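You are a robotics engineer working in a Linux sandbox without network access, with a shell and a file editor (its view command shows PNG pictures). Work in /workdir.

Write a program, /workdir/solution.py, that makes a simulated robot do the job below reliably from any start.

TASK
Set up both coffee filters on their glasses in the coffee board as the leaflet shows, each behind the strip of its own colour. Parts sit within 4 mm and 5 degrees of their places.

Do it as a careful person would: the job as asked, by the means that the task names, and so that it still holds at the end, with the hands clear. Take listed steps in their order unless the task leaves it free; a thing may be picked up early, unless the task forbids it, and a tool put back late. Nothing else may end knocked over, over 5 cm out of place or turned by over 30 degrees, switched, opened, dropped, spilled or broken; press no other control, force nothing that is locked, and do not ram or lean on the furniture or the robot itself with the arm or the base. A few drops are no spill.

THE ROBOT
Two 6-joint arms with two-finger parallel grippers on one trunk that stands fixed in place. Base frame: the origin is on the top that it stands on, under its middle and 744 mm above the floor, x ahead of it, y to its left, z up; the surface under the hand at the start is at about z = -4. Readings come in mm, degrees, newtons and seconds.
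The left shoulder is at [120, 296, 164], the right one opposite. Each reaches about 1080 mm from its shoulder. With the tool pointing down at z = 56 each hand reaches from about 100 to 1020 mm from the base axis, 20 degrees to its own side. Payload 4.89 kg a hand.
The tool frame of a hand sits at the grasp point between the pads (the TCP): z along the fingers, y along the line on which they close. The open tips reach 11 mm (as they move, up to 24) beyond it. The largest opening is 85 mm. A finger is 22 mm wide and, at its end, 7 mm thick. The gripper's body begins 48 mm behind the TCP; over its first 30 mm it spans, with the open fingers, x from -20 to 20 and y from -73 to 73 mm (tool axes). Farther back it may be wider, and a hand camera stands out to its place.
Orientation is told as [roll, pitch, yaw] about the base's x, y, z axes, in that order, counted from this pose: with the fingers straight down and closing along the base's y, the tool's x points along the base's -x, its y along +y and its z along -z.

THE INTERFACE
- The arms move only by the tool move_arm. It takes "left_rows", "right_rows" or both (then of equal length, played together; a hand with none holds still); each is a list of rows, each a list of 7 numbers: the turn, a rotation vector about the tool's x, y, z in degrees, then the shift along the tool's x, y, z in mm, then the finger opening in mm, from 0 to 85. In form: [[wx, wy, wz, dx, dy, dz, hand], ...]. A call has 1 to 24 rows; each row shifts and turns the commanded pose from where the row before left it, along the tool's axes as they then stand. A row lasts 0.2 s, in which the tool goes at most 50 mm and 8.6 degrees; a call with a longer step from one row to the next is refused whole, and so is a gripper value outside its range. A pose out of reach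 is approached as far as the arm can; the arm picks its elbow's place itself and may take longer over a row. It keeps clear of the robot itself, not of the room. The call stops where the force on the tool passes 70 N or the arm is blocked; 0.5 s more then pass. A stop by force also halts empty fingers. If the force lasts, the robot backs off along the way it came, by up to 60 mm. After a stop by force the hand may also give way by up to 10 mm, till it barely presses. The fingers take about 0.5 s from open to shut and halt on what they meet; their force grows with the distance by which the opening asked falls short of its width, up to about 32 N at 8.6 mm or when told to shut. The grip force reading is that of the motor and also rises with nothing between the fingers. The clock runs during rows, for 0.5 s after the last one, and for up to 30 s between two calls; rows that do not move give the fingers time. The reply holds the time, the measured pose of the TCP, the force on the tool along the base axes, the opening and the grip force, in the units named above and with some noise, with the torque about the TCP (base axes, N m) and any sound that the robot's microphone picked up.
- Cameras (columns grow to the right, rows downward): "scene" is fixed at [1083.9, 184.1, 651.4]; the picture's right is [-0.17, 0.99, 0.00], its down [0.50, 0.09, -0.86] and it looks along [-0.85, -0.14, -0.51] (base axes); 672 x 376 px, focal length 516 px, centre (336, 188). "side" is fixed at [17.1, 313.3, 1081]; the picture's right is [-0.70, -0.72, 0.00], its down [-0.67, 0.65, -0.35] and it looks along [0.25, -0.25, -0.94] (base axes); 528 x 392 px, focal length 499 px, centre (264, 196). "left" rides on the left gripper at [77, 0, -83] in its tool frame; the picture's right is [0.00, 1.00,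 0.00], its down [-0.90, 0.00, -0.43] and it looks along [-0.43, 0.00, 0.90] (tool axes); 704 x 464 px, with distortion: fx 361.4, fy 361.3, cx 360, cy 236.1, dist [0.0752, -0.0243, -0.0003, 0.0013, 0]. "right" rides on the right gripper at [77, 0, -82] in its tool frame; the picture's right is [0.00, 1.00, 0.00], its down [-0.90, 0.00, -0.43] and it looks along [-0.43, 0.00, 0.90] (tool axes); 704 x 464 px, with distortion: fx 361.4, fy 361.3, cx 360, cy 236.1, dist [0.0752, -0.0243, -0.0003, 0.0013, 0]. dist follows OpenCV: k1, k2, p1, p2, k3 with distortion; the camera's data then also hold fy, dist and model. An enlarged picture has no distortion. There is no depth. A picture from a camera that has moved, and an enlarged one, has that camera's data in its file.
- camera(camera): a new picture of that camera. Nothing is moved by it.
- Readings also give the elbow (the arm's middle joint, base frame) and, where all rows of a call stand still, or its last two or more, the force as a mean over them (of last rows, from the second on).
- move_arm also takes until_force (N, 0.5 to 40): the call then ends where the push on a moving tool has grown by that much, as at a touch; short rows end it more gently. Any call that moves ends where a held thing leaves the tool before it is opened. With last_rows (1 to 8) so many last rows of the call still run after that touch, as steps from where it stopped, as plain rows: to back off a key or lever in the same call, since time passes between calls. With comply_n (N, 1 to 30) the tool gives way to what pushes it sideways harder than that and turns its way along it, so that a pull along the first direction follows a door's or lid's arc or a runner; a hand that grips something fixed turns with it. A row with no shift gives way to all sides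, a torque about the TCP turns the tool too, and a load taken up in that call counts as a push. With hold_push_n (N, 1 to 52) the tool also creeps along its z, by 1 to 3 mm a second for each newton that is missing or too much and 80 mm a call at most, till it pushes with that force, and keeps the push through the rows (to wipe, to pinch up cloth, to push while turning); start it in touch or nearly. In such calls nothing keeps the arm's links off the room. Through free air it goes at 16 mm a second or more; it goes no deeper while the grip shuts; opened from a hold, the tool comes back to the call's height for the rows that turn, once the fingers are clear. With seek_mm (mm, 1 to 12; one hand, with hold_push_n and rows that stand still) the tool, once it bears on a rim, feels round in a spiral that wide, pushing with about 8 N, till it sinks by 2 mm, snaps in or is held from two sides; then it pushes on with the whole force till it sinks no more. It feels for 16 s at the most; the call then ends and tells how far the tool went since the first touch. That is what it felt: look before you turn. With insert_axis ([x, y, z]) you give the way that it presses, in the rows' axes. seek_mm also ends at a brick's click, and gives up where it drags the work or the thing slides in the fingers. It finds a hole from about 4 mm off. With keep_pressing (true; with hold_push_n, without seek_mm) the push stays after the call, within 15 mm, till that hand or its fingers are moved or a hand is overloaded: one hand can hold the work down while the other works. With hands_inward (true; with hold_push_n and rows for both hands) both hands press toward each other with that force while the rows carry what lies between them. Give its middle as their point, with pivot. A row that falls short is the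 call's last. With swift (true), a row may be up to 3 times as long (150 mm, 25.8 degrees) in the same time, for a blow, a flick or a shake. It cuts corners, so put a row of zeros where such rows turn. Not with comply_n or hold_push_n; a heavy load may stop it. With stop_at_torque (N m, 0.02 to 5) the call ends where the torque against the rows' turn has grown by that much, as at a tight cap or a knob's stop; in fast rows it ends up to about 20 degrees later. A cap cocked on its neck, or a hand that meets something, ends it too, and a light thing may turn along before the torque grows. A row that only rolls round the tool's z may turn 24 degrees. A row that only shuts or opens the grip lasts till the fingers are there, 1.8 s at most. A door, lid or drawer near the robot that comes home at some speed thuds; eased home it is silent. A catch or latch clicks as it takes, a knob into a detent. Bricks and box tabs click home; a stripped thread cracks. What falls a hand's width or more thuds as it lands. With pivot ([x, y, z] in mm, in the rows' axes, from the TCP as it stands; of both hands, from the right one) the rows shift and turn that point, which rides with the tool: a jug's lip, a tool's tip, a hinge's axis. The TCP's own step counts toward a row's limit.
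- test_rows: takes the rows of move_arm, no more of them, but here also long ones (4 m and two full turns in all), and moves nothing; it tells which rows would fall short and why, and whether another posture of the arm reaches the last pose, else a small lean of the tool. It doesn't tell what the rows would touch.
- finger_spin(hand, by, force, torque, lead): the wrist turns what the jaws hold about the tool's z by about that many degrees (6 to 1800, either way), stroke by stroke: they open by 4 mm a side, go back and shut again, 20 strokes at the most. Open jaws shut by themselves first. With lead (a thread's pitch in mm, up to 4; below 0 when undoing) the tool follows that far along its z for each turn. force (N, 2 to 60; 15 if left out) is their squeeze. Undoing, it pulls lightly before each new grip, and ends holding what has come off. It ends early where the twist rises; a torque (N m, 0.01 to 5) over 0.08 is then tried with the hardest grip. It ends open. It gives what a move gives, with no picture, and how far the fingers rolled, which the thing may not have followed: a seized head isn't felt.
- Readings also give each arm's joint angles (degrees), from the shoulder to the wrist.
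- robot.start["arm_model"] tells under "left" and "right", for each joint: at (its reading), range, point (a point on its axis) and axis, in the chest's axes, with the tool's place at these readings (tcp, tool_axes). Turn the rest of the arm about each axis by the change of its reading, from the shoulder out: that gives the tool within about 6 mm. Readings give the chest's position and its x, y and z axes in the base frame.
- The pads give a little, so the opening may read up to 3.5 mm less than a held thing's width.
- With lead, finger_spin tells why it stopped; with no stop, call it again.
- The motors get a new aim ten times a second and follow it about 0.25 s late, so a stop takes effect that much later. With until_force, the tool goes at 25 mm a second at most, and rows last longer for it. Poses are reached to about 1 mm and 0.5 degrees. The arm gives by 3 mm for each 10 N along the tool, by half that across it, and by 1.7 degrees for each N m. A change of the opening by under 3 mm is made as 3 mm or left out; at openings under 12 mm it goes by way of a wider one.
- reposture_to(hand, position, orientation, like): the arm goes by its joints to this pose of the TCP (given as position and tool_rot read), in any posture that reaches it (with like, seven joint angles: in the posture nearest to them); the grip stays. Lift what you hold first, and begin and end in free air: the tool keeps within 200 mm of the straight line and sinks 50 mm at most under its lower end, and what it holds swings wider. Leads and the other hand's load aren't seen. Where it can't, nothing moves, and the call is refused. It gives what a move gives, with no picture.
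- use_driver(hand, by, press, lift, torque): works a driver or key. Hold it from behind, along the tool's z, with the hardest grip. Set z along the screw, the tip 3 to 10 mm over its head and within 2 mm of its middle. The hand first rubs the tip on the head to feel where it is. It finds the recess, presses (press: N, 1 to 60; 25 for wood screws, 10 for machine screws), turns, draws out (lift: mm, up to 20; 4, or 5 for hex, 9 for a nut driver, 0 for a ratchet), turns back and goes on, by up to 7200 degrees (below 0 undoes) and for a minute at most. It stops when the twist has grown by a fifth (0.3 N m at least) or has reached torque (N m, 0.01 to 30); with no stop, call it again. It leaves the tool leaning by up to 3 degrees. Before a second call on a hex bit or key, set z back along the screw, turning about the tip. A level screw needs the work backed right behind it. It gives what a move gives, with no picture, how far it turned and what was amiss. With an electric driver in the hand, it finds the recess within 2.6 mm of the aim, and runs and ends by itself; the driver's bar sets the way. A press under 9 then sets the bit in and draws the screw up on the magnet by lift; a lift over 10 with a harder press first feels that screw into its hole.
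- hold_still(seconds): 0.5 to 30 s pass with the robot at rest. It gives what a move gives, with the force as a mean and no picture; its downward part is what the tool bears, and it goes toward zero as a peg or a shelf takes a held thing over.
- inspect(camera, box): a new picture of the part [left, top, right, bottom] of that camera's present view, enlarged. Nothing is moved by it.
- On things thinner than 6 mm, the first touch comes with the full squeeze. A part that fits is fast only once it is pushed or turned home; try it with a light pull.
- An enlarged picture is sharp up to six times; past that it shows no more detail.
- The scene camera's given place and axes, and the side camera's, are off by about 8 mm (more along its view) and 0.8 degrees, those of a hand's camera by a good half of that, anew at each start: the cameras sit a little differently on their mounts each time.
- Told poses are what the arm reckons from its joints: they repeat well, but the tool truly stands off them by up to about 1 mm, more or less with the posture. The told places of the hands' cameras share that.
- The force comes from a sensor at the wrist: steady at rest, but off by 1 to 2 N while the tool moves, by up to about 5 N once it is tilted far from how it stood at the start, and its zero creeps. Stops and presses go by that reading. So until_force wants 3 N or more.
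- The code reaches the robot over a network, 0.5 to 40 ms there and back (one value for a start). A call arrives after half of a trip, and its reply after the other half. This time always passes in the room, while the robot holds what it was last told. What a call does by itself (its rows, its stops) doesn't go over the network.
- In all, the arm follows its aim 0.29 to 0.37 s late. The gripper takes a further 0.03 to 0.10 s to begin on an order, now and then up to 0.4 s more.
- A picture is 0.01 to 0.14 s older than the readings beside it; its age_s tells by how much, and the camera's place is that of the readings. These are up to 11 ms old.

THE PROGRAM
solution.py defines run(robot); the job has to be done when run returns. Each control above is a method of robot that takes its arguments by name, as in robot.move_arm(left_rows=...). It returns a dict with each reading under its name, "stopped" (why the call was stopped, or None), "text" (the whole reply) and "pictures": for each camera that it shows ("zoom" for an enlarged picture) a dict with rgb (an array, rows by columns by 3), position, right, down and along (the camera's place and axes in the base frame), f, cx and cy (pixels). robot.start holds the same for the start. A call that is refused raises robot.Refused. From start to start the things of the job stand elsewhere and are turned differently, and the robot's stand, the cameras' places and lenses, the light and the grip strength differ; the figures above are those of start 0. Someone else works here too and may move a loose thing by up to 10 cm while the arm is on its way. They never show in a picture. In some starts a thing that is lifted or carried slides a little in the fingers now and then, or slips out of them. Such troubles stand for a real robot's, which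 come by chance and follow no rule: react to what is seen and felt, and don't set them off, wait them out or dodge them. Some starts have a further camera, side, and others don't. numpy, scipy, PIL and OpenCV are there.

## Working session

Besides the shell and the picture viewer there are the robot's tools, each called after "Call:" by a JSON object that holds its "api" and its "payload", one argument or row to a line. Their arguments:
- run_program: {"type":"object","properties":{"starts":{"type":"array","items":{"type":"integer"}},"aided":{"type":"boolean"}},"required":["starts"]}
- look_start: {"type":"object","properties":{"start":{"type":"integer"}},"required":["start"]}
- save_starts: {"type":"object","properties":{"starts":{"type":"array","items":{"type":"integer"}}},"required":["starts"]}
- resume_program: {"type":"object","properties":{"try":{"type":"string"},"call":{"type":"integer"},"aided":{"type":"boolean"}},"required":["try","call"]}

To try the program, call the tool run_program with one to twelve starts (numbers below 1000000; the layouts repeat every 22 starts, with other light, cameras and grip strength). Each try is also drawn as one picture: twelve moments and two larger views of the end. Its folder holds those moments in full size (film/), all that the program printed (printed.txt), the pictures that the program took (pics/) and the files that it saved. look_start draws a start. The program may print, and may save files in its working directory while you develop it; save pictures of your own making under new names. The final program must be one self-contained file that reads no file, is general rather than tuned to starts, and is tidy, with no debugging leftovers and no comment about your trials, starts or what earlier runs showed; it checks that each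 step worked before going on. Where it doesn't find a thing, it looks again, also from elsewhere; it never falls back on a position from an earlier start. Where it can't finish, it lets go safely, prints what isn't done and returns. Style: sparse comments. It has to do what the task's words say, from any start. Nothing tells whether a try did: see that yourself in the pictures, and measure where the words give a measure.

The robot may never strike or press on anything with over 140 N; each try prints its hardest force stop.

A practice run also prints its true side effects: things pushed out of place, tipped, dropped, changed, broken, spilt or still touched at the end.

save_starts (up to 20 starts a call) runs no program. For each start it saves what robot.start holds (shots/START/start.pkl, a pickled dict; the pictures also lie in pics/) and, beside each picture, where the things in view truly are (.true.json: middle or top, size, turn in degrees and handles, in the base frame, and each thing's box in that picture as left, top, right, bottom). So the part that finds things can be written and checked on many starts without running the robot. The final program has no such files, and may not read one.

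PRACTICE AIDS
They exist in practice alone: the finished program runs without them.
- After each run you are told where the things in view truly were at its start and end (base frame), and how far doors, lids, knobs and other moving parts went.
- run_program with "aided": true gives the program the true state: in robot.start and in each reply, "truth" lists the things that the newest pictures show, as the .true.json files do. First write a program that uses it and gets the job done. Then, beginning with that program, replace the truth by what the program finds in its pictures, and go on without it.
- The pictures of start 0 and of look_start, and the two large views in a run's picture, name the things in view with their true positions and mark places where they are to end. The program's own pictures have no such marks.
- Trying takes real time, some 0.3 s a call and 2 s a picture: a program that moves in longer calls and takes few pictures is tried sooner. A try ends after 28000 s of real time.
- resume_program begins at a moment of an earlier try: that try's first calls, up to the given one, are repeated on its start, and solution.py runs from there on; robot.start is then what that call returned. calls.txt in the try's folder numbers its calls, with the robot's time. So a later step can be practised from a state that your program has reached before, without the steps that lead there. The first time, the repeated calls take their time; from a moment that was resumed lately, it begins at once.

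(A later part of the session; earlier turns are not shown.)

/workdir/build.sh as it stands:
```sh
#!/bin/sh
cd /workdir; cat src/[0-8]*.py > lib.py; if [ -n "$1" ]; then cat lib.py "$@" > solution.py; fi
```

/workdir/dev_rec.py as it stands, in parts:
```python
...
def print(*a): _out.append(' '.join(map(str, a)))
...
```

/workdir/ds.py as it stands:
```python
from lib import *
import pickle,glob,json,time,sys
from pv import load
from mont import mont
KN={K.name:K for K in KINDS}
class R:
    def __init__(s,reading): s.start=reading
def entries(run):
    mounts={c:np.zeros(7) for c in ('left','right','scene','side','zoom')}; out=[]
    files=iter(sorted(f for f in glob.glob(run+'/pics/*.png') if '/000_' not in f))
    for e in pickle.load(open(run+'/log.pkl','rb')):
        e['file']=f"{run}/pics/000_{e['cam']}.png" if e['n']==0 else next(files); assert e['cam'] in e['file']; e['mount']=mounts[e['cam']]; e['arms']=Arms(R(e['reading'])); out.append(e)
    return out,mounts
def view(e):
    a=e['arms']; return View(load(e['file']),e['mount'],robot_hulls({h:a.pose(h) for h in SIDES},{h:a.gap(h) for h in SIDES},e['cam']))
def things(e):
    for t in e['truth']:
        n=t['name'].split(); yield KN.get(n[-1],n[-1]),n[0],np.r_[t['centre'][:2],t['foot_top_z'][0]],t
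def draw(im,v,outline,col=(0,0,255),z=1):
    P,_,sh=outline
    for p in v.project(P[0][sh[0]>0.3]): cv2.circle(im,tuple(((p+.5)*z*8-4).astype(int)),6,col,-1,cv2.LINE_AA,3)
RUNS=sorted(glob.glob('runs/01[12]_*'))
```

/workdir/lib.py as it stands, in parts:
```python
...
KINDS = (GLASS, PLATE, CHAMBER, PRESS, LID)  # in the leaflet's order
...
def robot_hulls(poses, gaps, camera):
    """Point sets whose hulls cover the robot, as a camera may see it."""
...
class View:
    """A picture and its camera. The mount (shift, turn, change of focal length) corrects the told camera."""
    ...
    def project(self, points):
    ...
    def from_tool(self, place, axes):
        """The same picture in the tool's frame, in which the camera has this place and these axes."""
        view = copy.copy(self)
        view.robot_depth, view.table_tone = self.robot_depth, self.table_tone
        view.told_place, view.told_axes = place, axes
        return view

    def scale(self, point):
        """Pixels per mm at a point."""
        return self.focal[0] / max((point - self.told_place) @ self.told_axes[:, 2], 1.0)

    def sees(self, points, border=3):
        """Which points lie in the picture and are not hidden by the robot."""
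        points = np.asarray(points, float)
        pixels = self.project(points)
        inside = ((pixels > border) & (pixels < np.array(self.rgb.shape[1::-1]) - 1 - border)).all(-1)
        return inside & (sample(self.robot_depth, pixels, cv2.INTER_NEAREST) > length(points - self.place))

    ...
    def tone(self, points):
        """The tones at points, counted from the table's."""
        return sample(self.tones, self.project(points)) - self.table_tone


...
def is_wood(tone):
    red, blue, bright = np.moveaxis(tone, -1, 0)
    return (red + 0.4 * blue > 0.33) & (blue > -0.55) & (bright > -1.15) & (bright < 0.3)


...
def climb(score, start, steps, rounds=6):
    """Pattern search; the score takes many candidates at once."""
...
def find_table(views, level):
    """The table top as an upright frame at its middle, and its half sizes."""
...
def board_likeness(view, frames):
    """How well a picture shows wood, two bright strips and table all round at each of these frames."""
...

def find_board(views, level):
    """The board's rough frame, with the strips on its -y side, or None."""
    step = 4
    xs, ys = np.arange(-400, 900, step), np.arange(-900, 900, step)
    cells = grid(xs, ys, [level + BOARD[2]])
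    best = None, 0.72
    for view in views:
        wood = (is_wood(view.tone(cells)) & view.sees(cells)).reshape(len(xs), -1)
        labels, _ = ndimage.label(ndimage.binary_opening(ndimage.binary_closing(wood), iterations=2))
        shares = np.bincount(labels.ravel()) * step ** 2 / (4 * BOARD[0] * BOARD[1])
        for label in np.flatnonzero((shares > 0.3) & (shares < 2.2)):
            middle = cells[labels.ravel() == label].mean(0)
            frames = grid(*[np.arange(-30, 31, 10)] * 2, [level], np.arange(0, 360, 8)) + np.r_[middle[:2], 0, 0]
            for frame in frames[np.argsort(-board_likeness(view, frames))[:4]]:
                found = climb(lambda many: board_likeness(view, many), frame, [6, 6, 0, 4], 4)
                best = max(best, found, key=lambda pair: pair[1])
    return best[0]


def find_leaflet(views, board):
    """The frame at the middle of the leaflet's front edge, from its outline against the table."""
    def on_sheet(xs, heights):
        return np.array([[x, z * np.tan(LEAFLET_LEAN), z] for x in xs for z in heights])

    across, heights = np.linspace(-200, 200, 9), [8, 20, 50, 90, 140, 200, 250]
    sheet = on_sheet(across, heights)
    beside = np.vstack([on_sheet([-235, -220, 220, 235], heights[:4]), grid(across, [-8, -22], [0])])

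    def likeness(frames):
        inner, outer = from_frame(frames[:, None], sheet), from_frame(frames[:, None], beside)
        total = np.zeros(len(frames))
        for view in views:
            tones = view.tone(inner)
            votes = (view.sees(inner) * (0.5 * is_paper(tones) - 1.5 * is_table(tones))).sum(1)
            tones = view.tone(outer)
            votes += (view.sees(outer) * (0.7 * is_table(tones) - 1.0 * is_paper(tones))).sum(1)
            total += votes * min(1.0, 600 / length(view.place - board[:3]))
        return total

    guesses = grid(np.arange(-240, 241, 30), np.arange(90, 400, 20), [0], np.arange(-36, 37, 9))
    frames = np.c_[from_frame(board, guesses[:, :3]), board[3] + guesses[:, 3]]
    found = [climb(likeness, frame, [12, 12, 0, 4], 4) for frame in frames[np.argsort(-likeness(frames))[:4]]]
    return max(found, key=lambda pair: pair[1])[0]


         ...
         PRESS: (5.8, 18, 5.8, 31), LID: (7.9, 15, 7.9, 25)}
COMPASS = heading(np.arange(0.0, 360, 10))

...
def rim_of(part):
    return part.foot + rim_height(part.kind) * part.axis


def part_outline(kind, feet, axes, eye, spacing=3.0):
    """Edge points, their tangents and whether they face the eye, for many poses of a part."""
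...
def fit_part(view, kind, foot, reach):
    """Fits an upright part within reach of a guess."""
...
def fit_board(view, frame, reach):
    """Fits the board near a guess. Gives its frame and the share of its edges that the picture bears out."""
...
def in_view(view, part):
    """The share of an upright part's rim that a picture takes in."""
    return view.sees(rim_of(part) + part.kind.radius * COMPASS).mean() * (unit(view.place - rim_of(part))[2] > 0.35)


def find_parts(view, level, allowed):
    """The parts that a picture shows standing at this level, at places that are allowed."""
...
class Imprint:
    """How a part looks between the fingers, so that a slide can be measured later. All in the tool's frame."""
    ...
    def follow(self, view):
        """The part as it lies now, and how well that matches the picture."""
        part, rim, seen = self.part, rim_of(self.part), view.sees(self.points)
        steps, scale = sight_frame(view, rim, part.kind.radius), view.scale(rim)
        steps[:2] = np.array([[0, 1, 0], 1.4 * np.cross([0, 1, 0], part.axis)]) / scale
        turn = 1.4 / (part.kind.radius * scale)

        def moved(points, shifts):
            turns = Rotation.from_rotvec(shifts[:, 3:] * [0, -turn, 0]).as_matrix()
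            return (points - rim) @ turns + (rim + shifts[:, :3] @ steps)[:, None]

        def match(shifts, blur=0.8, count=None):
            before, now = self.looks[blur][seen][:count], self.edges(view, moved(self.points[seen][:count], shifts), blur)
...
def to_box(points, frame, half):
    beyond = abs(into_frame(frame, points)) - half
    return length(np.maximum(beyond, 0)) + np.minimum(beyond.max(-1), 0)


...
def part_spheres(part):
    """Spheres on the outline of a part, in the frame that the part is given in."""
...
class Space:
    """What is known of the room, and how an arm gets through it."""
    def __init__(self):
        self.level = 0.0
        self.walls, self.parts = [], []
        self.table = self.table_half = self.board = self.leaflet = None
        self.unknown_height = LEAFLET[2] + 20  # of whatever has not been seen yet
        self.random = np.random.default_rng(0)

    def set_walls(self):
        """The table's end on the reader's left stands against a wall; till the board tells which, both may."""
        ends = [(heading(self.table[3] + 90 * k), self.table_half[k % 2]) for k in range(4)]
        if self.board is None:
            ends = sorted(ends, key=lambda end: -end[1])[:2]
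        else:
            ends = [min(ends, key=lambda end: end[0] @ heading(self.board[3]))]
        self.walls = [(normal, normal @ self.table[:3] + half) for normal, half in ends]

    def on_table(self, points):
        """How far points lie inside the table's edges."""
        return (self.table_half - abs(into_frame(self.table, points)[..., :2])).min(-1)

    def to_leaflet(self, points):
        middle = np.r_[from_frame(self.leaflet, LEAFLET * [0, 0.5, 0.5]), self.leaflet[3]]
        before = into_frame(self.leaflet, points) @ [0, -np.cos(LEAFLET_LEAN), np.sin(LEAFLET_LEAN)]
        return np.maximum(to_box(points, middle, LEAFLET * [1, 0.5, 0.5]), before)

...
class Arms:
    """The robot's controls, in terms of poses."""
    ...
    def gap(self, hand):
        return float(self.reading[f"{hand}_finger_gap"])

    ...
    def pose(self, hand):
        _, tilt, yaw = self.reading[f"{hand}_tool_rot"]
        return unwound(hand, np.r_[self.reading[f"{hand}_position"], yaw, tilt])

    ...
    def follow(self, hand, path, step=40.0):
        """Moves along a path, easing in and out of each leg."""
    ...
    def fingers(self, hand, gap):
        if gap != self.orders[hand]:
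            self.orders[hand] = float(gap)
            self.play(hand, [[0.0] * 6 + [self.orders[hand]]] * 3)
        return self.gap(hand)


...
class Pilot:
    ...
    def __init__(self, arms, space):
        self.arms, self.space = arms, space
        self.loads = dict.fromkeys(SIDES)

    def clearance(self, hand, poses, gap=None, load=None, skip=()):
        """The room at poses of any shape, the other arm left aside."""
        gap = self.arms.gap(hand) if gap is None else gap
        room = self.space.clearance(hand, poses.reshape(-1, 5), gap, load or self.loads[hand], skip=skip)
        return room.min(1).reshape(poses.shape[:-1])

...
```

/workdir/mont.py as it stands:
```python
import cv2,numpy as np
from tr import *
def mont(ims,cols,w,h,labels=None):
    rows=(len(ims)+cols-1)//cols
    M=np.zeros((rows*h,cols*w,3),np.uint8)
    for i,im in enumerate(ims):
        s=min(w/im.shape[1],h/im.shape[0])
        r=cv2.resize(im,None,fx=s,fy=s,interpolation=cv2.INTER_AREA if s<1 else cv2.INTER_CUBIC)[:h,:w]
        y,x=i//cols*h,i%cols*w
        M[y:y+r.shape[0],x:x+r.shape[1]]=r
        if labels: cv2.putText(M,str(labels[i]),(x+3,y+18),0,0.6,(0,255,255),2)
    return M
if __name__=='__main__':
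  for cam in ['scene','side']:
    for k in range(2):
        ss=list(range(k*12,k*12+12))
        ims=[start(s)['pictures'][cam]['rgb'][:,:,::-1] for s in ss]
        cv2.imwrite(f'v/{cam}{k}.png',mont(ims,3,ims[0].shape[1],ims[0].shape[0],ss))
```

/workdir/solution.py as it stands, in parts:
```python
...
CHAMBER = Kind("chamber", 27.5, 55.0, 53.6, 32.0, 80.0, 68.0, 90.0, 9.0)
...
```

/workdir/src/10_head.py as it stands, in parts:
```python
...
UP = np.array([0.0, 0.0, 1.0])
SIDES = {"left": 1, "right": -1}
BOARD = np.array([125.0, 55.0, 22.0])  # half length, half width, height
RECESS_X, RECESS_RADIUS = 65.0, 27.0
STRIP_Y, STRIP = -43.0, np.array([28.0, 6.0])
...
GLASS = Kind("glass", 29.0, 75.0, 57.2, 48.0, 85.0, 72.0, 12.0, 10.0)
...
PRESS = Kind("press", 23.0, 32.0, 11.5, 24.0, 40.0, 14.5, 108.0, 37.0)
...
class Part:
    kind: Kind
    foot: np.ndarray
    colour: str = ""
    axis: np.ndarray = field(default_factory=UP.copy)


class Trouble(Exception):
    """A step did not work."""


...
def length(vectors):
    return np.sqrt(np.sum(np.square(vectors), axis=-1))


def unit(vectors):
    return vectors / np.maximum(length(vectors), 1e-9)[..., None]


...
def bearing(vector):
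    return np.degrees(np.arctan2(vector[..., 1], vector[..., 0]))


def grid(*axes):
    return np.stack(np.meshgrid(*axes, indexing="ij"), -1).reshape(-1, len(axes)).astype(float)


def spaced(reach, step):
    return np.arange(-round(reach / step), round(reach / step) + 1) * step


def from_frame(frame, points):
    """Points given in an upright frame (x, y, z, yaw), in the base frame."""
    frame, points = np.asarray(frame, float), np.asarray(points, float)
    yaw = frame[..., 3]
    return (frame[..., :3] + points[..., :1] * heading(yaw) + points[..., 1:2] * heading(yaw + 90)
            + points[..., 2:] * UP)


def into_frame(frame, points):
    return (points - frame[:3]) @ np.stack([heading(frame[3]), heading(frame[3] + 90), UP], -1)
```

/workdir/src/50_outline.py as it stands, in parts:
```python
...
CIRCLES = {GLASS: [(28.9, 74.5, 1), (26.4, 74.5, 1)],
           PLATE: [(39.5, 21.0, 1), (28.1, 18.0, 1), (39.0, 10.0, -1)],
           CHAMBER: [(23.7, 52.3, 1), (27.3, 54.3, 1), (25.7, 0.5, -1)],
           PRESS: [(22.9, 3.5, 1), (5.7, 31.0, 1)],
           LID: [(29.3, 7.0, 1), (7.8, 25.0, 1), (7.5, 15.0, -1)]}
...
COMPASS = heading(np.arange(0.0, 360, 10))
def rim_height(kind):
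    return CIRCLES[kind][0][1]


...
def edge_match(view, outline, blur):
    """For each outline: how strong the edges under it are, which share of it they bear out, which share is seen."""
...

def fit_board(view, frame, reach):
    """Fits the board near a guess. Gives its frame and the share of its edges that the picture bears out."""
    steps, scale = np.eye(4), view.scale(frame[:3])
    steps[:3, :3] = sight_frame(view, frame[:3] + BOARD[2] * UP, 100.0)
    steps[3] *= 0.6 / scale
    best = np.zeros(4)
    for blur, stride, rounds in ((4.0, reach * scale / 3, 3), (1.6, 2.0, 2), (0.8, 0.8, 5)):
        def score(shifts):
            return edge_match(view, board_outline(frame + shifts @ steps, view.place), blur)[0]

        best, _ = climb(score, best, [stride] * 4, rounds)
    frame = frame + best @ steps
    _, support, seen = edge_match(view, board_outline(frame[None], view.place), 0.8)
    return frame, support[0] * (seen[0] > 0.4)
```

```bash
cd /workdir && export OMP_NUM_THREADS=1; sed -i 's/1.4 \* np.cross(\[0, 1, 0\], part.axis)\]/1.6 * part.axis]/' src/54_imprint.py
cat > src/56_survey.py <<'E'


class Survey:
    """Places the marks that were sighted, and learns from them how the hands' cameras sit and how high the table is."""

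    def __init__(self):
        self.state, self.prior = np.zeros((2, 15))
        self.spread = np.array([4, 4, 6, 0.45, 0.45, 0.45, 0.004] * 2 + [8.0])
        self.mounts = {"left": self.state[:7], "right": self.state[7:14]}
        self.marks, self.sightings = {}, []

    @property
    def level(self):
        return self.state[14]

    def add(self, key, hand, view, point, height, depth_error):
        """Notes a sighting of a mark that lies at a known height over the table."""
        local = (point - view.place) @ view.axes / [1, 1, 1 + view.mount[6]]
        number = self.marks.setdefault(key, len(self.sightings))
        self.sightings.append([number, hand == "right", view.told_place, view.told_axes, local, height, depth_error])

    def solve(self, state, table, weights=1.0):
        """The marks' places, and how far each sighting is off them in units of its error."""
        numbers, right, places, axes, local, heights, depth_errors = table
        mounts = state[:14].reshape(2, 7)[right.astype(int)]
        local = Rotation.from_rotvec(mounts[:, 3:6], degrees=True).apply(local * (1 + mounts[:, 6:] * UP))
        points = places + np.einsum("nij,nj->ni", axes, local + mounts[:, :3]) - (state[14] + heights)[:, None] * UP
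        rays = np.einsum("nij,nj->ni", axes, unit(local))
        along, distances = rays[:, :, None] * rays[:, None], length(local)[:, None, None]
        trust = (np.eye(3) - along) / np.hypot(0.45, distances / 700) + along / (distances * depth_errors[:, None, None])
        pull = (trust @ trust)[:, :2] * np.reshape(weights, (-1, 1, 1))
        matrices, sums = np.tile(1e-9 * np.eye(2), (len(points), 1, 1)), np.zeros((len(points), 2, 1))
        np.add.at(matrices, numbers, pull[..., :2])
        np.add.at(sums, numbers, pull @ points[..., None])
        spots = np.linalg.solve(matrices, sums)[..., 0]
        points[:, :2] -= spots[numbers]
        return spots, np.einsum("nij,nj->ni", trust, points)

    def adjust(self, fresh=0):
        """Gives each mark's x and y. One of the fresh sightings that disagrees shows that its mark has moved."""
        table = [np.array(column) for column in zip(*self.sightings)]

        def errors(scaled):
            off = self.solve(self.prior + scaled * self.spread, table)[1]
            return np.r_[(off / (1 + length(off)[:, None] ** 2 / 4) ** 0.25).ravel(), scaled]

        result = optimize.least_squares(errors, (self.state - self.prior) / self.spread, method="lm", ftol=1e-4)
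        self.state[:] = self.prior + result.x * self.spread
        numbers, off = table[0], length(self.solve(self.state, table)[1])
        for k in range(len(numbers) - fresh, len(numbers)):
            if off[numbers == numbers[k]][-2:].max() > 5:
                self.marks = {key: k if number == numbers[k] else number for key, number in self.marks.items()}
                self.sightings[k][0] = numbers[k] = k
        # The arm's own error changes with its posture, so the latest sightings count most.
        ages = np.triu(numbers[:, None] == numbers, 1).sum(1)
        spots, _ = self.solve(self.state, table, 0.25 ** ages)
        return {key: spots[number] for key, number in self.marks.items()}
E
cat > src/65_eyes.py <<'E'


# ---------------------------------------------------------------- looking

class Eyes:
    """Keeps the space up to date with what the cameras show."""

    def __init__(self, arms, space):
        self.arms, self.space, self.survey = arms, space, Survey()
        self.cameras, self.views, self.recesses, self.imprints = {}, [], {}, {}
        self.sighted = []  # what the latest picture showed

    def view(self, camera, picture):
        arms = self.arms
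        hulls = robot_hulls({hand: arms.pose(hand) for hand in SIDES}, {hand: arms.gap(hand) for hand in SIDES}, camera)
        for hand, load in self.space.loads.items():
            place, axes = arms.frame(hand)
            hulls.append(place + part_spheres(load)[:, :3] @ axes.T)
        return View(picture, self.survey.mounts.get(camera, np.zeros(7)), hulls)

    def picture(self, hand):
        return self.view(hand, self.arms.robot.camera(camera=hand)["pictures"][hand])

    def begin(self):
        space = self.space
        views = {camera: self.view(camera, picture) for camera, picture in self.arms.reading["pictures"].items()}
        self.views = list(views.values())
        space.table, space.table_half = find_table(self.views, space.level)
        space.set_walls()
        for hand in SIDES:
            view, (place, axes) = views.get(hand) or self.picture(hand), self.arms.frame(hand)
            self.cameras[hand] = (view.told_place - place) @ axes, axes.T @ view.told_axes
            self.study(hand, view)

    def look(self, hand):
        view = self.picture(hand)
        if len(self.views) < 12:
            self.views.append(view)
        self.study(hand, view)
        return view

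    def study(self, hand, view):
        space, count = self.space, len(self.survey.sightings)
        self.sighted = []
        self.watch_board(hand, view)
        if space.board is not None and space.leaflet is None:
            self.locate_leaflet()
            space.set_walls()
        self.watch_parts(hand, view)
        if self.sighted:
            self.update(len(self.survey.sightings) - count)

    def update(self, fresh=0):
        space, spots = self.space, self.survey.adjust(fresh)
        for part in space.parts:
            part.foot = np.r_[spots.get(part, part.foot[:2]), part.foot[2] - space.level + self.survey.level]
        space.level = self.survey.level
        if space.board is not None:
            a, b = spots[-RECESS_X], spots[RECESS_X]
            space.board = np.r_[(a + b) / 2, space.level, bearing(b - a)]
        self.spots = spots

    def locate_leaflet(self):
        self.space.leaflet = find_leaflet(self.views, self.space.board)

    def feel_level(self, level):
        self.survey.prior[14], self.survey.spread[14] = level, 0.4
        self.update()

    def recess(self, colour):
        return self.spots[self.recesses[colour]]

    def watch_board(self, hand, view):
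        space, support = self.space, 0
        tops = grid([-RECESS_X, RECESS_X], [0], [BOARD[2]])
        if space.board is not None and view.sees(from_frame(space.board, tops)).any():
            frame, support = fit_board(view, space.board, 10)
        if support < BOARD_SUPPORT:
            frame = find_board(view, space.level)
            if frame is None:
                return
            frame, support = fit_board(view, frame, 12)
            strips = from_frame(frame, tops[:, None] + grid(spaced(20, 5), [STRIP_Y], [0]))
            yellowness = np.median(view.tone(strips) @ [1, -1, 0], 1)
            if support < BOARD_SUPPORT + 0.1 or np.ptp(yellowness) < 0.2 or view.sees(strips).mean() < 0.8:
                return
            self.recesses = dict(zip(("silver", "gold"), tops[np.argsort(yellowness), 0]))
            for key in (*tops[:, 0], *space.placed()):
                self.survey.marks.pop(key, None)
            for part in space.placed():
                part.foot[:2] = from_frame(frame, into_frame(space.board, part.foot))[:2]
            space.board = frame
        self.sighted.append("board")
        for top, point in zip(tops, from_frame(frame, tops)):
            if view.sees(point) or top[0] not in self.survey.marks:
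                self.survey.add(top[0], hand, view, point, BOARD[2], 0.005)

    def watch_parts(self, hand, view):
        space, placed = self.space, self.space.placed()

        def note(part, seen):
            self.sighted.append(part)
            self.survey.add(part, hand, view, rim_of(seen), rim_of(part)[2] - space.level, 0.025)

        def allowed(foot):
            return (space.on_table(foot) > -30 and (space.leaflet is None or space.to_leaflet(foot) > -15)
                    and (space.board is None or to_box(foot, space.board, BOARD) > 8)
                    and all(length(np.cross(foot - rim_of(one), unit(view.place - rim_of(one)))) > 40 for one in placed))

        strangers = []
        for seen in find_parts(view, space.level, allowed):
            same = [part for part in space.loose(seen.kind) if part.upright and length(part.foot - seen.foot) < 35]
            if not same:
                strangers.append(seen)
            elif same[0] not in self.sighted:
                same[0].colour = seen.colour
                note(same[0], seen)
        missed = []
        for part in space.exposed():
            if part not in self.sighted and in_view(view, part) > 0.6:
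                seen, support = fit_part(view, part.kind, part.foot, 3.0)
                if support > 0.5:
                    note(part, seen)
                else:
                    missed.append(part)
        for seen in strangers:
            alike = [part for part in (*space.parts, *space.loads.values())
                     if (part.kind, part.colour) == (seen.kind, seen.colour)]
            complete = len(alike) >= (2 if seen.kind is GLASS else 1)
            movable = [part for part in space.loose(seen.kind)
                       if part in alike and part not in self.sighted and (complete or part in missed)]
            if movable:
                space.parts.remove(min(movable, key=lambda one: length(one.foot - seen.foot) - 100 * (one in missed)))
            if movable or not complete:
                space.parts.append(Part(seen.kind, np.r_[seen.foot[:2], space.level], seen.colour))
                note(space.parts[-1], seen)

    def imprint(self, hand, view, part):
        """Remembers how a part looks between the open fingers, and gives it in the tool's frame."""
        camera_place, camera_axes = self.cameras[hand]
        axes = view.told_axes @ camera_axes.T
        load = Part(part.kind, camera_place + (part.foot - view.told_place) @ axes, part.colour, part.axis @ axes)
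        self.imprints[hand] = Imprint(view.from_tool(*self.cameras[hand]), load)
        return load

    def check_load(self, hand):
        """Measures how the held part lies in the fingers."""
        load, likeness = self.imprints[hand].follow(self.picture(hand).from_tool(*self.cameras[hand]))
        if likeness < 0.4:
            raise Trouble("it is not to be seen in the fingers")
        self.space.loads[hand] = load
        return load
E
python - <<'E'
s=open('src/40_room.py').read()
a=s.index('def find_board'); b=s.index('def find_leaflet')
s=s[:a]+'''def find_board(view, level):
    """The board's rough frame, with the strips on its -y side, or None."""
    step = 4
    offsets = spaced(1.6 * (view.place[2] - level), step)
    cells = grid(view.place[0] + offsets, view.place[1] + offsets, [level + BOARD[2]])
    wood = (is_wood(view.tone(cells)) & view.sees(cells)).reshape(len(offsets), -1)
    labels, _ = ndimage.label(ndimage.binary_opening(ndimage.binary_closing(wood), iterations=2))
    shares = np.bincount(labels.ravel()) * step ** 2 / (4 * BOARD[0] * BOARD[1])
    best = None, 0.6
    for label in np.flatnonzero((shares > 0.2) & (shares < 2.2)):
        middle = cells[labels.ravel() == label].mean(0)
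        frames = grid(*[spaced(40, 10)] * 2, [level], np.arange(0, 360, 8)) + np.r_[middle[:2], 0, 0]
        for frame in frames[np.argsort(-board_likeness(view, frames))[:4]]:
            found = climb(lambda many: board_likeness(view, many), frame, [6, 6, 0, 4], 4)
            best = max(best, found, key=lambda pair: pair[1])
    return best[0]


'''+s[b:]
open('src/40_room.py','w').write(s)
s=open('src/50_outline.py').read()
s=s.replace("COMPASS =","BOARD_SUPPORT = 0.42  # the least share of its edges that a picture has to bear out\nCOMPASS =")
open('src/50_outline.py','w').write(s)
s=open('src/10_head.py').read()
s=s.replace('''    axis: np.ndarray = field(default_factory=UP.copy)
''','''    axis: np.ndarray = field(default_factory=UP.copy)

    @property
    def upright(self):
        return self.axis[2] > 0.99
''')
open('src/10_head.py','w').write(s)
s=open('src/60_space.py').read()
s=s.replace('''        self.walls, self.parts = [], []
''','''        self.walls, self.parts = [], []
        self.stacks = {"silver": [], "gold": []}
        self.loads = {}  # the part that a hand holds, in its tool's frame
''').replace('''    def set_walls''','''    def placed(self):
        return sum(self.stacks.values(), [])

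    def loose(self, kind, colour=None):
        return [part for part in self.parts
                if part.kind is kind and part not in self.placed() and (colour is None or part.colour in ("", colour))]

    def exposed(self):
        """The upright parts whose rims nothing covers."""
        covered = [below for stack in self.stacks.values() for k, below in enumerate(stack)
                   if any(above.kind is not PRESS for above in stack[k + 1:])]
        return [part for part in self.parts if part.upright and part not in covered]

    def set_walls''')
open('src/60_space.py','w').write(s)
s=open('src/78_pilot.py').read()
s=s.replace("        self.loads = dict.fromkeys(SIDES)\n","").replace("self.loads[hand]","self.space.loads.get(hand)").replace("30.0 if self.space.loads.get(hand) else","30.0 if hand in self.space.loads else")
open('src/78_pilot.py','w').write(s)
E
./build.sh; cat > r1.py <<'E'
# replay recorded pictures through Eyes
from ds import *
import lib
from multiprocessing import Pool
np.set_printoptions(suppress=True,precision=1,linewidth=170)
def work(run):
    E,M=entries(run); MM=pickle.load(open(run+'/mounts.pkl','rb')); txt=run; err=[]; sups=[]
    fb=fit_board
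    def fb2(v,f,r):
        o=fb(v,f,r); sups.append((o[1],length(o[0][:2]-B[:2]) if B is not None else 0)); return o
    lib.fit_board=fb2; B=None
    st=dict(E[0]['reading'],pictures={e['cam']:load(e['file']) for e in E if e['n']==0}); rb=R(st); arms=Arms(rb); sp=Space(); ey=Eyes(arms,sp); ey.begin()
    felt=float(open(run+'/out.txt').read().split('level felt')[1].split()[0]); state=0; T=[]; prev=None
    for e in E:
        if e['n']==0: continue
        h=e['cam']; arms.reading=e['reading']; rb.camera=lambda camera:dict(pictures={h:load(e['file'])}); TT=list(things(e))
        for k,c,f,t in TT:
            if k=='board': B=np.r_[f,t['yaw']]
        if e['tag'] and felt: txt+=f' level {sp.level:.1f}/{felt} parts {len(sp.parts)}'; ey.feel_level(felt); felt=0
        if 'check_load' in e['where']:
            col,k=e['tag'].split(); k=KN[k]
            if 'pick' in e['where']:
                part=min(sp.loose(k),key=lambda p:length(p.foot-arms.pose(h)[:3])); sp.loads[h]=ey.imprint(h,v,part); sp.parts.remove(part); ey.survey.marks.pop(part)
            else: state=1
            continue
        if state:
            state=0; ld=sp.loads.pop(h); pl,ax=prev; part.foot=np.r_[(sp.stacks[col][-1].foot if sp.stacks[col] else ey.recess(col))[:2],sp.level+part.kind.seat]; sp.parts.append(part); sp.stacks[col].append(part)
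        prev=arms.frame(h); t0=time.time(); v=ey.look(h); T.append(time.time()-t0)
        if 'pick' in e['where'] or 'place' in e['where']:
            col,k=e['tag'].split(); k=KN[k]
            if 'pick' in e['where']: p=min(sp.loose(k),key=lambda p:length(p.foot-arms.pose(h)[:3]),default=None); what='pick'
            else: p=([q for q in sp.stacks[col] if q in sp.exposed()] or ['board'])[0 if sp.loads else -1]; what='seat' if sp.loads else 'done'
            if p not in ey.sighted: txt+=f"\n   unseen {what} {e['tag']} {e['file'][-13:]}"; continue
            if p=='board': d=ey.recess(col)-from_frame(B,[ey.recesses[col],0,0])[:2]
            else: d=min((p.foot[:2]-x[2][:2] for x in TT if x[0] is p.kind),key=length)
            err.append(length(d))
            if length(d)>2: txt+=f"\n   off {what} {e['tag']} {d}"
    lib.fit_board=fb; S=np.array(sups)
    print(txt,'\n  err',np.percentile(err,[50,90]),'t',np.round([np.mean(T),max(T)],1),[(ey.survey.mounts[h]-MM[h])[:6] for h in SIDES],'marks',len({s[0] for s in ey.survey.sightings}),'board',np.percentile(S[(S[:,0]>0)&(S[:,1]<3),0]*100,[0,10,50]),np.sort(S[S[:,1]>8,0]*100)[-2:],flush=True)
if __name__=='__main__':
    with Pool(2) as p: p.map(work,sys.argv[1:] or RUNS,1)
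E
time python r1.py 2>&1 | tail -60
```

```text
  err [1.  1.6] t [0.4 1.1] [array([-0.1,  0.2, -0.8,  0. ,  0. , -0. ]), array([-0.6,  0.5, -0.3, -0.1,  0.1,  0.1])] marks 23 board [25.  53.2 71.6] []
runs/012_start50 level -5.7/-6.42 parts 10
   unseen pick silver plate 130_right.png
   off pick silver press [1.9 0.5]
   unseen done silver press /271_left.png
   unseen done gold press 303_right.png
   off seat gold lid [-0.5  2.3] 
  err [1.1 1.8] t [0.4 1.1] [array([ 2. , -0.9, -2.4, -0.1, -0.3, -0.1]), array([ 0.5,  0.2,  0.8, -0. , -0. , -0. ])] marks 22 board [36.6 46.  72.7] []
runs/012_start52 level -0.3/-0.52 parts 10
   unseen done silver press 273_right.png
   unseen done gold press 301_right.png 
  err [0.6 1.3] t [0.5 1.2] [array([-0.4,  0.2, -1.5,  0. ,  0. ,  0. ]), array([ 0. ,  0.5, -0.1,  0.1,  0. ,  0. ])] marks 25 board [37.1 42.6 73.8] [12.8 27.2]
runs/012_start53 level -0.4/-0.82 parts 9 
  err [0.4 1. ] t [0.6 1.1] [array([ 0.2, -0.4, -2.8, -0.1, -0. ,  0. ]), array([-0.1, -0.1, -1.5,  0. , -0. , -0. ])] marks 15 board [19.  60.8 91.6] [45.5]
runs/012_start55 level -8.5/-8.52 parts 10
   off pick silver press [-2.8 -0.4]
   off pick silver press [-3.  -0.5]
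   unseen done silver press 261_right.png
   unseen done gold press /295_left.png 
  err [0.9 1.4] t [0.4 1.2] [array([-0.3,  0.9, -0.1,  0.1,  0. ,  0. ]), array([-1.2,  1.9, -3.4,  0.3,  0.2, -0. ])] marks 24 board [46.4 51.9 72. ] [13.3]
runs/012_start56 level -5.1/-6.02 parts 10
   unseen done silver press 272_right.png
   off seat gold press [-2.3 -1. ]
   off seat gold lid [2.2 1. ] 
  err [0.6 1.2] t [0.5 1.2] [array([ 0. ,  0.5, -1.6,  0.1, -0. , -0. ]), array([-0.4,  0.2, -0.3,  0. ,  0. ,  0. ])] marks 25 board [36.9 48.5 74.7] [ 0. 16.]
runs/012_start62 level -6.7/-7.62 parts 10
   off seat silver press [-2.8  1.1]
   unseen done silver press /254_left.png
   unseen done gold press /283_left.png 
  err [1.1 1.6] t [0.4 1.1] [array([-0.2, -0.1, -0.3,  0.1,  0. , -0.2]), array([-0.2,  0.2, -1. ,  0.1,  0.1, -0. ])] marks 26 board [48.8 55.5 74.4] []
runs/012_start64 level -7.3/-8.42 parts 10
   unseen done silver press /258_left.png
   unseen done gold press /286_left.png 
  err [0.8 1.2] t [0.4 1.1] [array([-0.5, -0.1, -0.4,  0. ,  0.1,  0. ]), array([-0.1, -0.2,  0.2, -0. , -0. ,  0. ])] marks 23 board [23.9 57.8 67.7] []
multiprocessing.pool.RemoteTraceback: 
"""
Traceback (most recent call last):
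  File "/workdir/r1.py", line 13, in work
    felt=float(open(run+'/out.txt').read().split('level felt')[1].split()[0]); state=0; T=[]; prev=None
               ~~~~^^^^^^^^^^^^^^^^
FileNotFoundError: [Errno 2] No such file or directory: 'runs/011_start0/out.txt'
"""

The above exception was the direct cause of the following exception:

Traceback (most recent call last):
  File "/workdir/r1.py", line 41, in <module>
    with Pool(2) as p: p.map(work,sys.argv[1:] or RUNS,1)
                       ~~~~~^^^^^^^^^^^^^^^^^^^^^^^^^^^^^
FileNotFoundError: [Errno 2] No such file or directory: 'runs/011_start0/out.txt'
real	1m50.778s
user	3m24.897s
sys	0m4.281s
```

```bash
cd /workdir && export OMP_NUM_THREADS=1; python - <<'E'
s=open('r1.py').read()
s=s.replace("felt=float(open(run+'/out.txt').read().split('level felt')[1].split()[0])","felt=float(open(run+('/out.txt' if '012' in run else '/printed.txt')).read().split('level felt')[1].split()[0]); ims=[]")
s=s.replace("""            if p not in ey.sighted: txt+=""","""            def pic():
                z=4; im=cv2.resize(v.rgb[:,:,::-1],None,fx=z,fy=z,interpolation=cv2.INTER_CUBIC); draw(im,v,part_outline(p.kind,p.foot,UP,v.place),z=z)
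                r=int(v.scale(rim_of(p))*z*50); ims.append(cv2.getRectSubPix(im,(2*r,2*r),tuple(v.project(rim_of(p))*z)))
            if what=='done' and k is PRESS: continue
            if p not in ey.sighted and p!='board': pic()
            if p not in ey.sighted: txt+=""").replace("if length(d)>2: txt+=","if length(d)>2: p=='board' or pic(); txt+=")
s=s.replace("flush=True)\n","flush=True)\n    return ims\n").replace("p.map(work,sys.argv[1:] or RUNS,1)","cv2.imwrite('v/a.png',mont(sum(p.map(work,sys.argv[1:] or RUNS,1),[]),4,440,440))")
s=s.replace(",[(ey.survey.mounts[h]-MM[h])[:6] for h in SIDES]","")
open('r1.py','w').write(s)
E
time python r1.py 2>&1 | grep -v err
```

```text
runs/011_start0 level -3.8/-4.62 parts 10 
runs/012_start13 level -8.6/-7.72 parts 10
   off pick silver press [1.7 1.1]
   off seat silver lid [2.8 0.2]
   unseen pick gold lid 340_right.png 
runs/012_start47 level -4.8/-5.62 parts 10 
runs/012_start49 level -6.5/-6.82 parts 10 
runs/012_start50 level -5.7/-6.42 parts 10
   unseen pick silver plate 130_right.png
   off pick silver press [1.9 0.5]
   off seat gold lid [-0.5  2.3] 
runs/012_start53 level -0.4/-0.82 parts 9 
runs/012_start52 level -0.3/-0.52 parts 10 
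runs/012_start55 level -8.5/-8.52 parts 10
   off pick silver press [-2.8 -0.4]
   off pick silver press [-3.  -0.5] 
runs/012_start56 level -5.1/-6.02 parts 10
   off seat gold press [-2.3 -1. ]
   off seat gold lid [2.2 1. ] 
runs/012_start62 level -6.7/-7.62 parts 10
   off seat silver press [-2.8  1.1] 
runs/012_start64 level -7.3/-8.42 parts 10 
real	1m53.274s
user	3m36.533s
sys	0m3.777s
```

View /workdir/v/a.png

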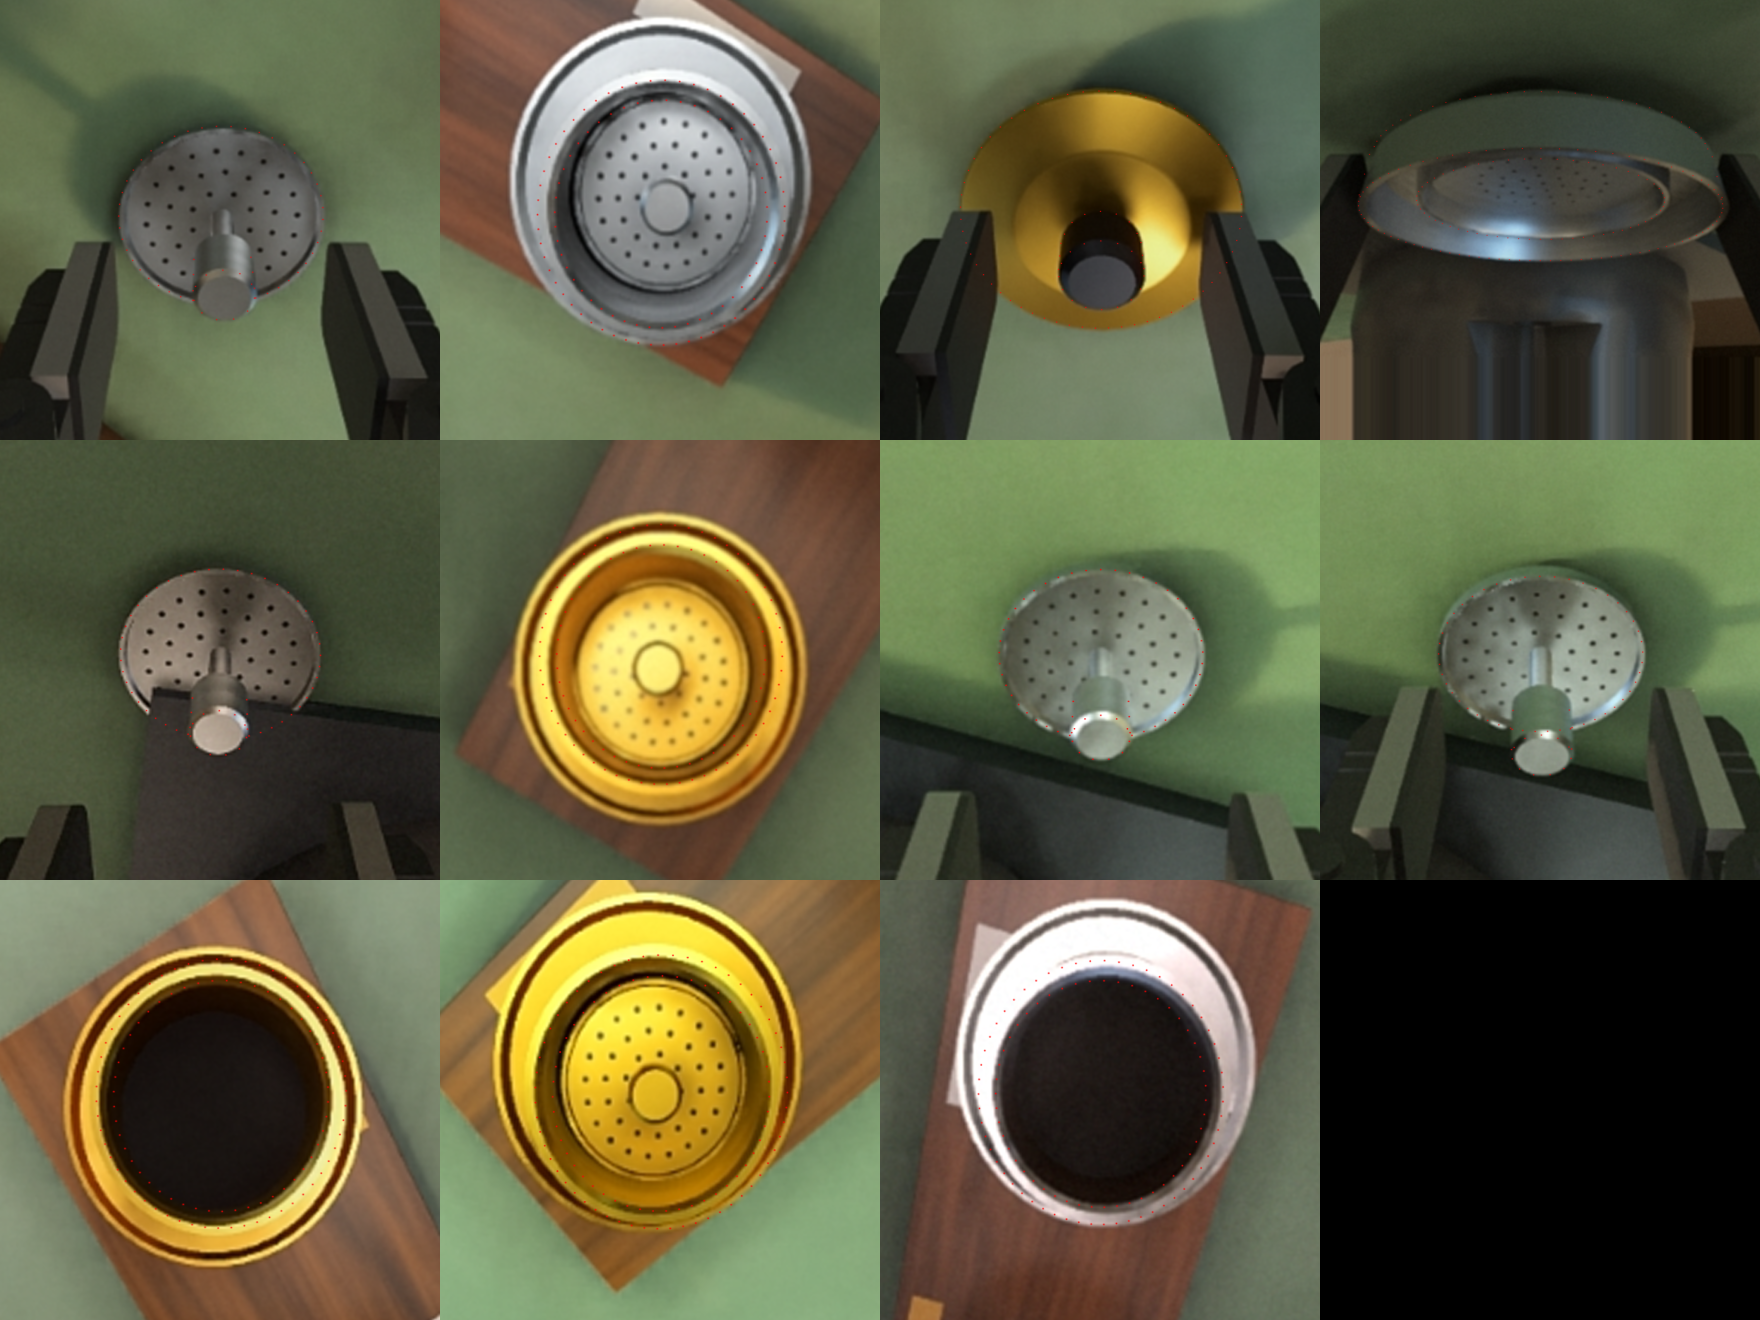

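```bash
cd /workdir && export OMP_NUM_THREADS=1; python - <<'E'
s=open('src/50_outline.py').read()
s=s.replace('''def fit_board''','''def centre_rim(view, part, reach):
    """Centres an upright part by the whole circles that its rim shows, whichever of them the light brings out."""
    rims = [(radius + more, height) for radius, height, face in CIRCLES[part.kind] if face > 0 for more in spaced(1.5, 0.5)]
    rings = np.array([radius * COMPASS + height * UP for radius, height in rims])

    def score(feet):
        points = (feet[:, None, None] + rings).reshape(-1, *COMPASS.shape)
        strength, support, _ = edge_match(view, (points, np.cross(UP, COMPASS), np.ones(points.shape[:2])), 0.8)
        return (strength.reshape(len(feet), -1) ** 4).sum(1)

    feet = part.foot + grid(*[spaced(reach, 0.7)] * 2, [0])
    return Part(part.kind, climb(score, feet[score(feet).argmax()], [0.35, 0.35, 0], 4)[0])


def fit_board''')
open('src/50_outline.py','w').write(s)
E
./build.sh; cat > s1.py <<'E'
from ds import *
from multiprocessing import Pool
np.set_printoptions(suppress=True,precision=1,linewidth=170)
def work(run):
    E,M=entries(run); MM=pickle.load(open(run+'/mounts.pkl','rb')); out=[]
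    for h in SIDES: M[h][:]=MM[h]
    for e in E:
        if 'look' not in e['where'] or not e['tag']: continue
        v=view(e); TT=[x for x in things(e) if x[0] in KINDS]
        for k,c,f,t in TT:
            if any(length((x[2]-f)[:2])<6 and x[2][2]>f[2] and x[0] is not PRESS for x in TT) or in_view(v,Part(k,f))<.8 or v.scale(f+rim_height(k)*UP)<1.3 or unit(v.place-f-rim_height(k)*UP)[2]<.75 or t['tilt']: continue
            g=f+[1,-.7,0]; q,sup=fit_part(v,k,g,3); r=rim_of(q)-v.place; a=v.place+r*(f[2]+rim_height(k)-v.place[2])/r[2]
            b=centre_rim(v,Part(k,g),3).foot
            out.append((k.name+('^' if f[2]>4 else ''),length((a-f)[:2]),length((b-f)[:2]),length((a-b)[:2]),sup*10))
    return out
if __name__=='__main__':
    with Pool(2) as p: O=sum(p.map(work,RUNS,1),[])
    for k in sorted({o[0] for o in O}):
        A=np.array([o[1:] for o in O if o[0]==k]); print(k,len(A),*np.percentile(A[:,:3],[50,80,95,100],axis=0).T,np.percentile(A[:,3],[0,10,50]))
E
time python s1.py
```

```text
chamber 26 [0.4 0.8 1.1 1.5] [0.5 0.8 1.  1.5] [0.1 0.2 0.4 0.6] [6.4 7.6 8.9]
chamber^ 73 [0.9 2.  2.8 3.6] [0.9 1.4 2.3 3.1] [0.3 1.5 2.2 2.5] [5.7 6.8 7.7]
glass 35 [0.8 1.  1.4 1.9] [0.9 1.2 1.4 2.1] [0.4 1.4 1.8 3.4] [1.3 7.6 8.2]
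glass^ 30 [0.9 1.4 4.7 5.4] [1.  1.6 2.3 2.7] [0.1 1.  3.7 6.4] [0.4 1.3 8.8]
lid 30 [0.3 0.6 1.1 1.8] [0.4 0.6 1.3 1.8] [0.1 0.2 0.2 0.3] [7.5 8.5 9.1]
lid^ 20 [0.6 0.8 1.2 1.8] [0.6 0.8 1.3 2. ] [0.2 0.3 0.4 0.6] [7.1 7.9 8.4]
plate 19 [1.  1.6 1.9 1.9] [0.4 1.2 1.7 1.9] [0.2 1.  1.1 1.2] [6.2 7.4 8.2]
plate^ 35 [1.  1.7 2.1 5.5] [0.8 1.3 1.9 5. ] [0.2 1.  1.1 1.2] [1.5 7.2 8.5]
press 49 [0.7 1.7 2.  2.3] [0.8 1.5 2.1 2.5] [0.3 0.6 0.9 1. ] [5.7 6.7 8. ]
press^ 39 [0.9 1.7 2.3 2.5] [0.9 1.6 2.2 2.4] [0.5 1.  1.7 2. ] [3.3 3.6 4.9]
real	0m12.568s
user	0m22.071s
sys	0m1.806s
```

```bash
cd /workdir && export OMP_NUM_THREADS=1; python - <<'E'
s=open('s1.py').read()
s=s.replace("""k.name+('^' if f[2]>4 else ''),""","""k.name+('^' if f[2]>4 else '')+('+p' if k is CHAMBER and any(length((x[2]-f)[:2])<6 and x[0] is PRESS for x in TT) else '')+(' steep' if unit(v.place-f-rim_height(k)*UP)[2]>.98 else ''),""")
s=s.replace("            out.append","            if sup>.5 and f[2]>4: out.append")
open('s1.py','w').write(s)
E
python s1.py
```

```text
chamber^ 22 [0.6 0.9 1.6 2.4] [0.7 1.  1.2 2.2] [0.1 0.2 0.3 0.3] [6.5 7.5 8.2]
chamber^ steep 13 [1.3 2.5 3.2 3.6] [0.7 1.5 2.  2.4] [1.9 2.1 2.2 2.2] [7.  7.3 8.1]
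chamber^+p 24 [0.8 1.2 1.5 1.6] [1.  1.4 2.1 3.1] [0.3 0.9 1.5 1.6] [6.2 6.4 7.3]
chamber^+p steep 14 [2.2 2.7 3.  3.3] [1.3 1.9 2.6 2.9] [1.3 2.1 2.4 2.5] [5.7 7.1 7.7]
glass^ 17 [0.8 1.2 1.6 2. ] [1.  1.5 1.8 2.2] [0.1 0.3 1.4 1.5] [8.1 8.4 8.7]
glass^ steep 9 [0.9 1.  1.1 1.1] [0.8 0.9 1.1 1.2] [0.1 0.1 0.2 0.2] [9.  9.  9.2]
lid^ 18 [0.6 0.8 1.3 1.8] [0.6 0.8 1.4 2. ] [0.2 0.3 0.4 0.4] [7.1 7.9 8.4]
lid^ steep 2 [0.7 0.8 0.9 0.9] [0.4 0.6 0.7 0.8] [0.4 0.5 0.6 0.6] [8.4 8.4 8.5]
plate^ 19 [1.2 1.7 1.9 2. ] [0.7 1.3 1.6 1.7] [0.7 1.  1.1 1.2] [6.9 7.1 8.1]
plate^ steep 15 [0.8 1.4 2.1 2.3] [0.8 0.9 1.4 2.3] [0.1 0.9 1.  1. ] [7.9 8.2 9. ]
press^ 4 [1.3 1.5 1.6 1.6] [1.4 1.7 1.8 1.8] [0.9 1.4 1.8 2. ] [5.4 5.5 5.7]
press^ steep 14 [0.8 1.9 2.1 2.3] [0.9 2.  2.4 2.4] [0.3 0.7 1.3 1.6] [6.3 6.7 8.2]
```

```bash
cd /workdir && export OMP_NUM_THREADS=1; for c in "(39.8, 20.7, 1), (38.2, 20.7, 1), (28.6, 17.7, 1), (27.0, 17.7, 1), (39.0, 10.0, -1)" "(39.9, 20.7, 1), (38.2, 20.7, 1), (28.1, 17.7, 1)" "(40.0, 20.7, 1), (28.6, 17.7, 1)"; do sed "s/^def work/CIRCLES[PLATE]=[$c]\ndef work/; s/ and f\[2\]>4: out/ and k is PLATE: out/" s1.py > s2.py; python s2.py; echo; done
```

```text
plate 18 [0.6 0.8 1.2 1.4] [0.6 1.4 1.6 1.8] [0.8 1.  1.  1.1] [6.6 7.4 8.1]
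plate steep 1 [0.2 0.2 0.2 0.2] [0.2 0.2 0.2 0.2] [0. 0. 0. 0.] [6.8 6.8 6.8]
plate^ 19 [0.8 1.1 1.5 1.6] [0.9 1.3 1.6 1.6] [0.3 0.9 1.1 1.2] [6.6 6.8 7.8]
plate^ steep 15 [0.8 1.  1.4 2.3] [0.8 0.9 1.7 2.3] [0.1 0.2 0.5 1.2] [7.5 7.6 8.5]

plate 18 [0.4 0.7 1.2 1.5] [0.6 1.3 1.6 1.8] [0.8 1.  1.1 1.2] [6.8 8.  8.8]
plate steep 1 [0.1 0.1 0.1 0.1] [0.1 0.1 0.1 0.1] [0.1 0.1 0.1 0.1] [7.5 7.5 7.5]
plate^ 19 [0.8 1.2 1.4 1.7] [1.  1.4 1.5 1.5] [0.2 0.9 1.1 1.1] [7.2 7.4 8.4]
plate^ steep 15 [0.8 1.  1.5 2.1] [0.8 1.  1.9 3. ] [0.4 1.  1.1 1.2] [7.9 8.2 8.9]

plate 18 [0.4 1.  1.5 1.8] [0.5 1.2 1.7 1.8] [0.1 0.7 1.  1. ] [6.7 8.3 8.7]
plate steep 1 [0.2 0.2 0.2 0.2] [0.1 0.1 0.1 0.1] [0.1 0.1 0.1 0.1] [7.7 7.7 7.7]
plate^ 19 [0.9 1.4 1.9 1.9] [0.9 1.4 1.5 1.6] [0.1 0.6 1.  1. ] [7.1 7.5 8.6]
plate^ steep 15 [1.  1.  1.7 2.6] [0.8 1.  1.4 2.4] [0.3 0.7 0.9 1. ] [7.2 7.6 9. ]
```

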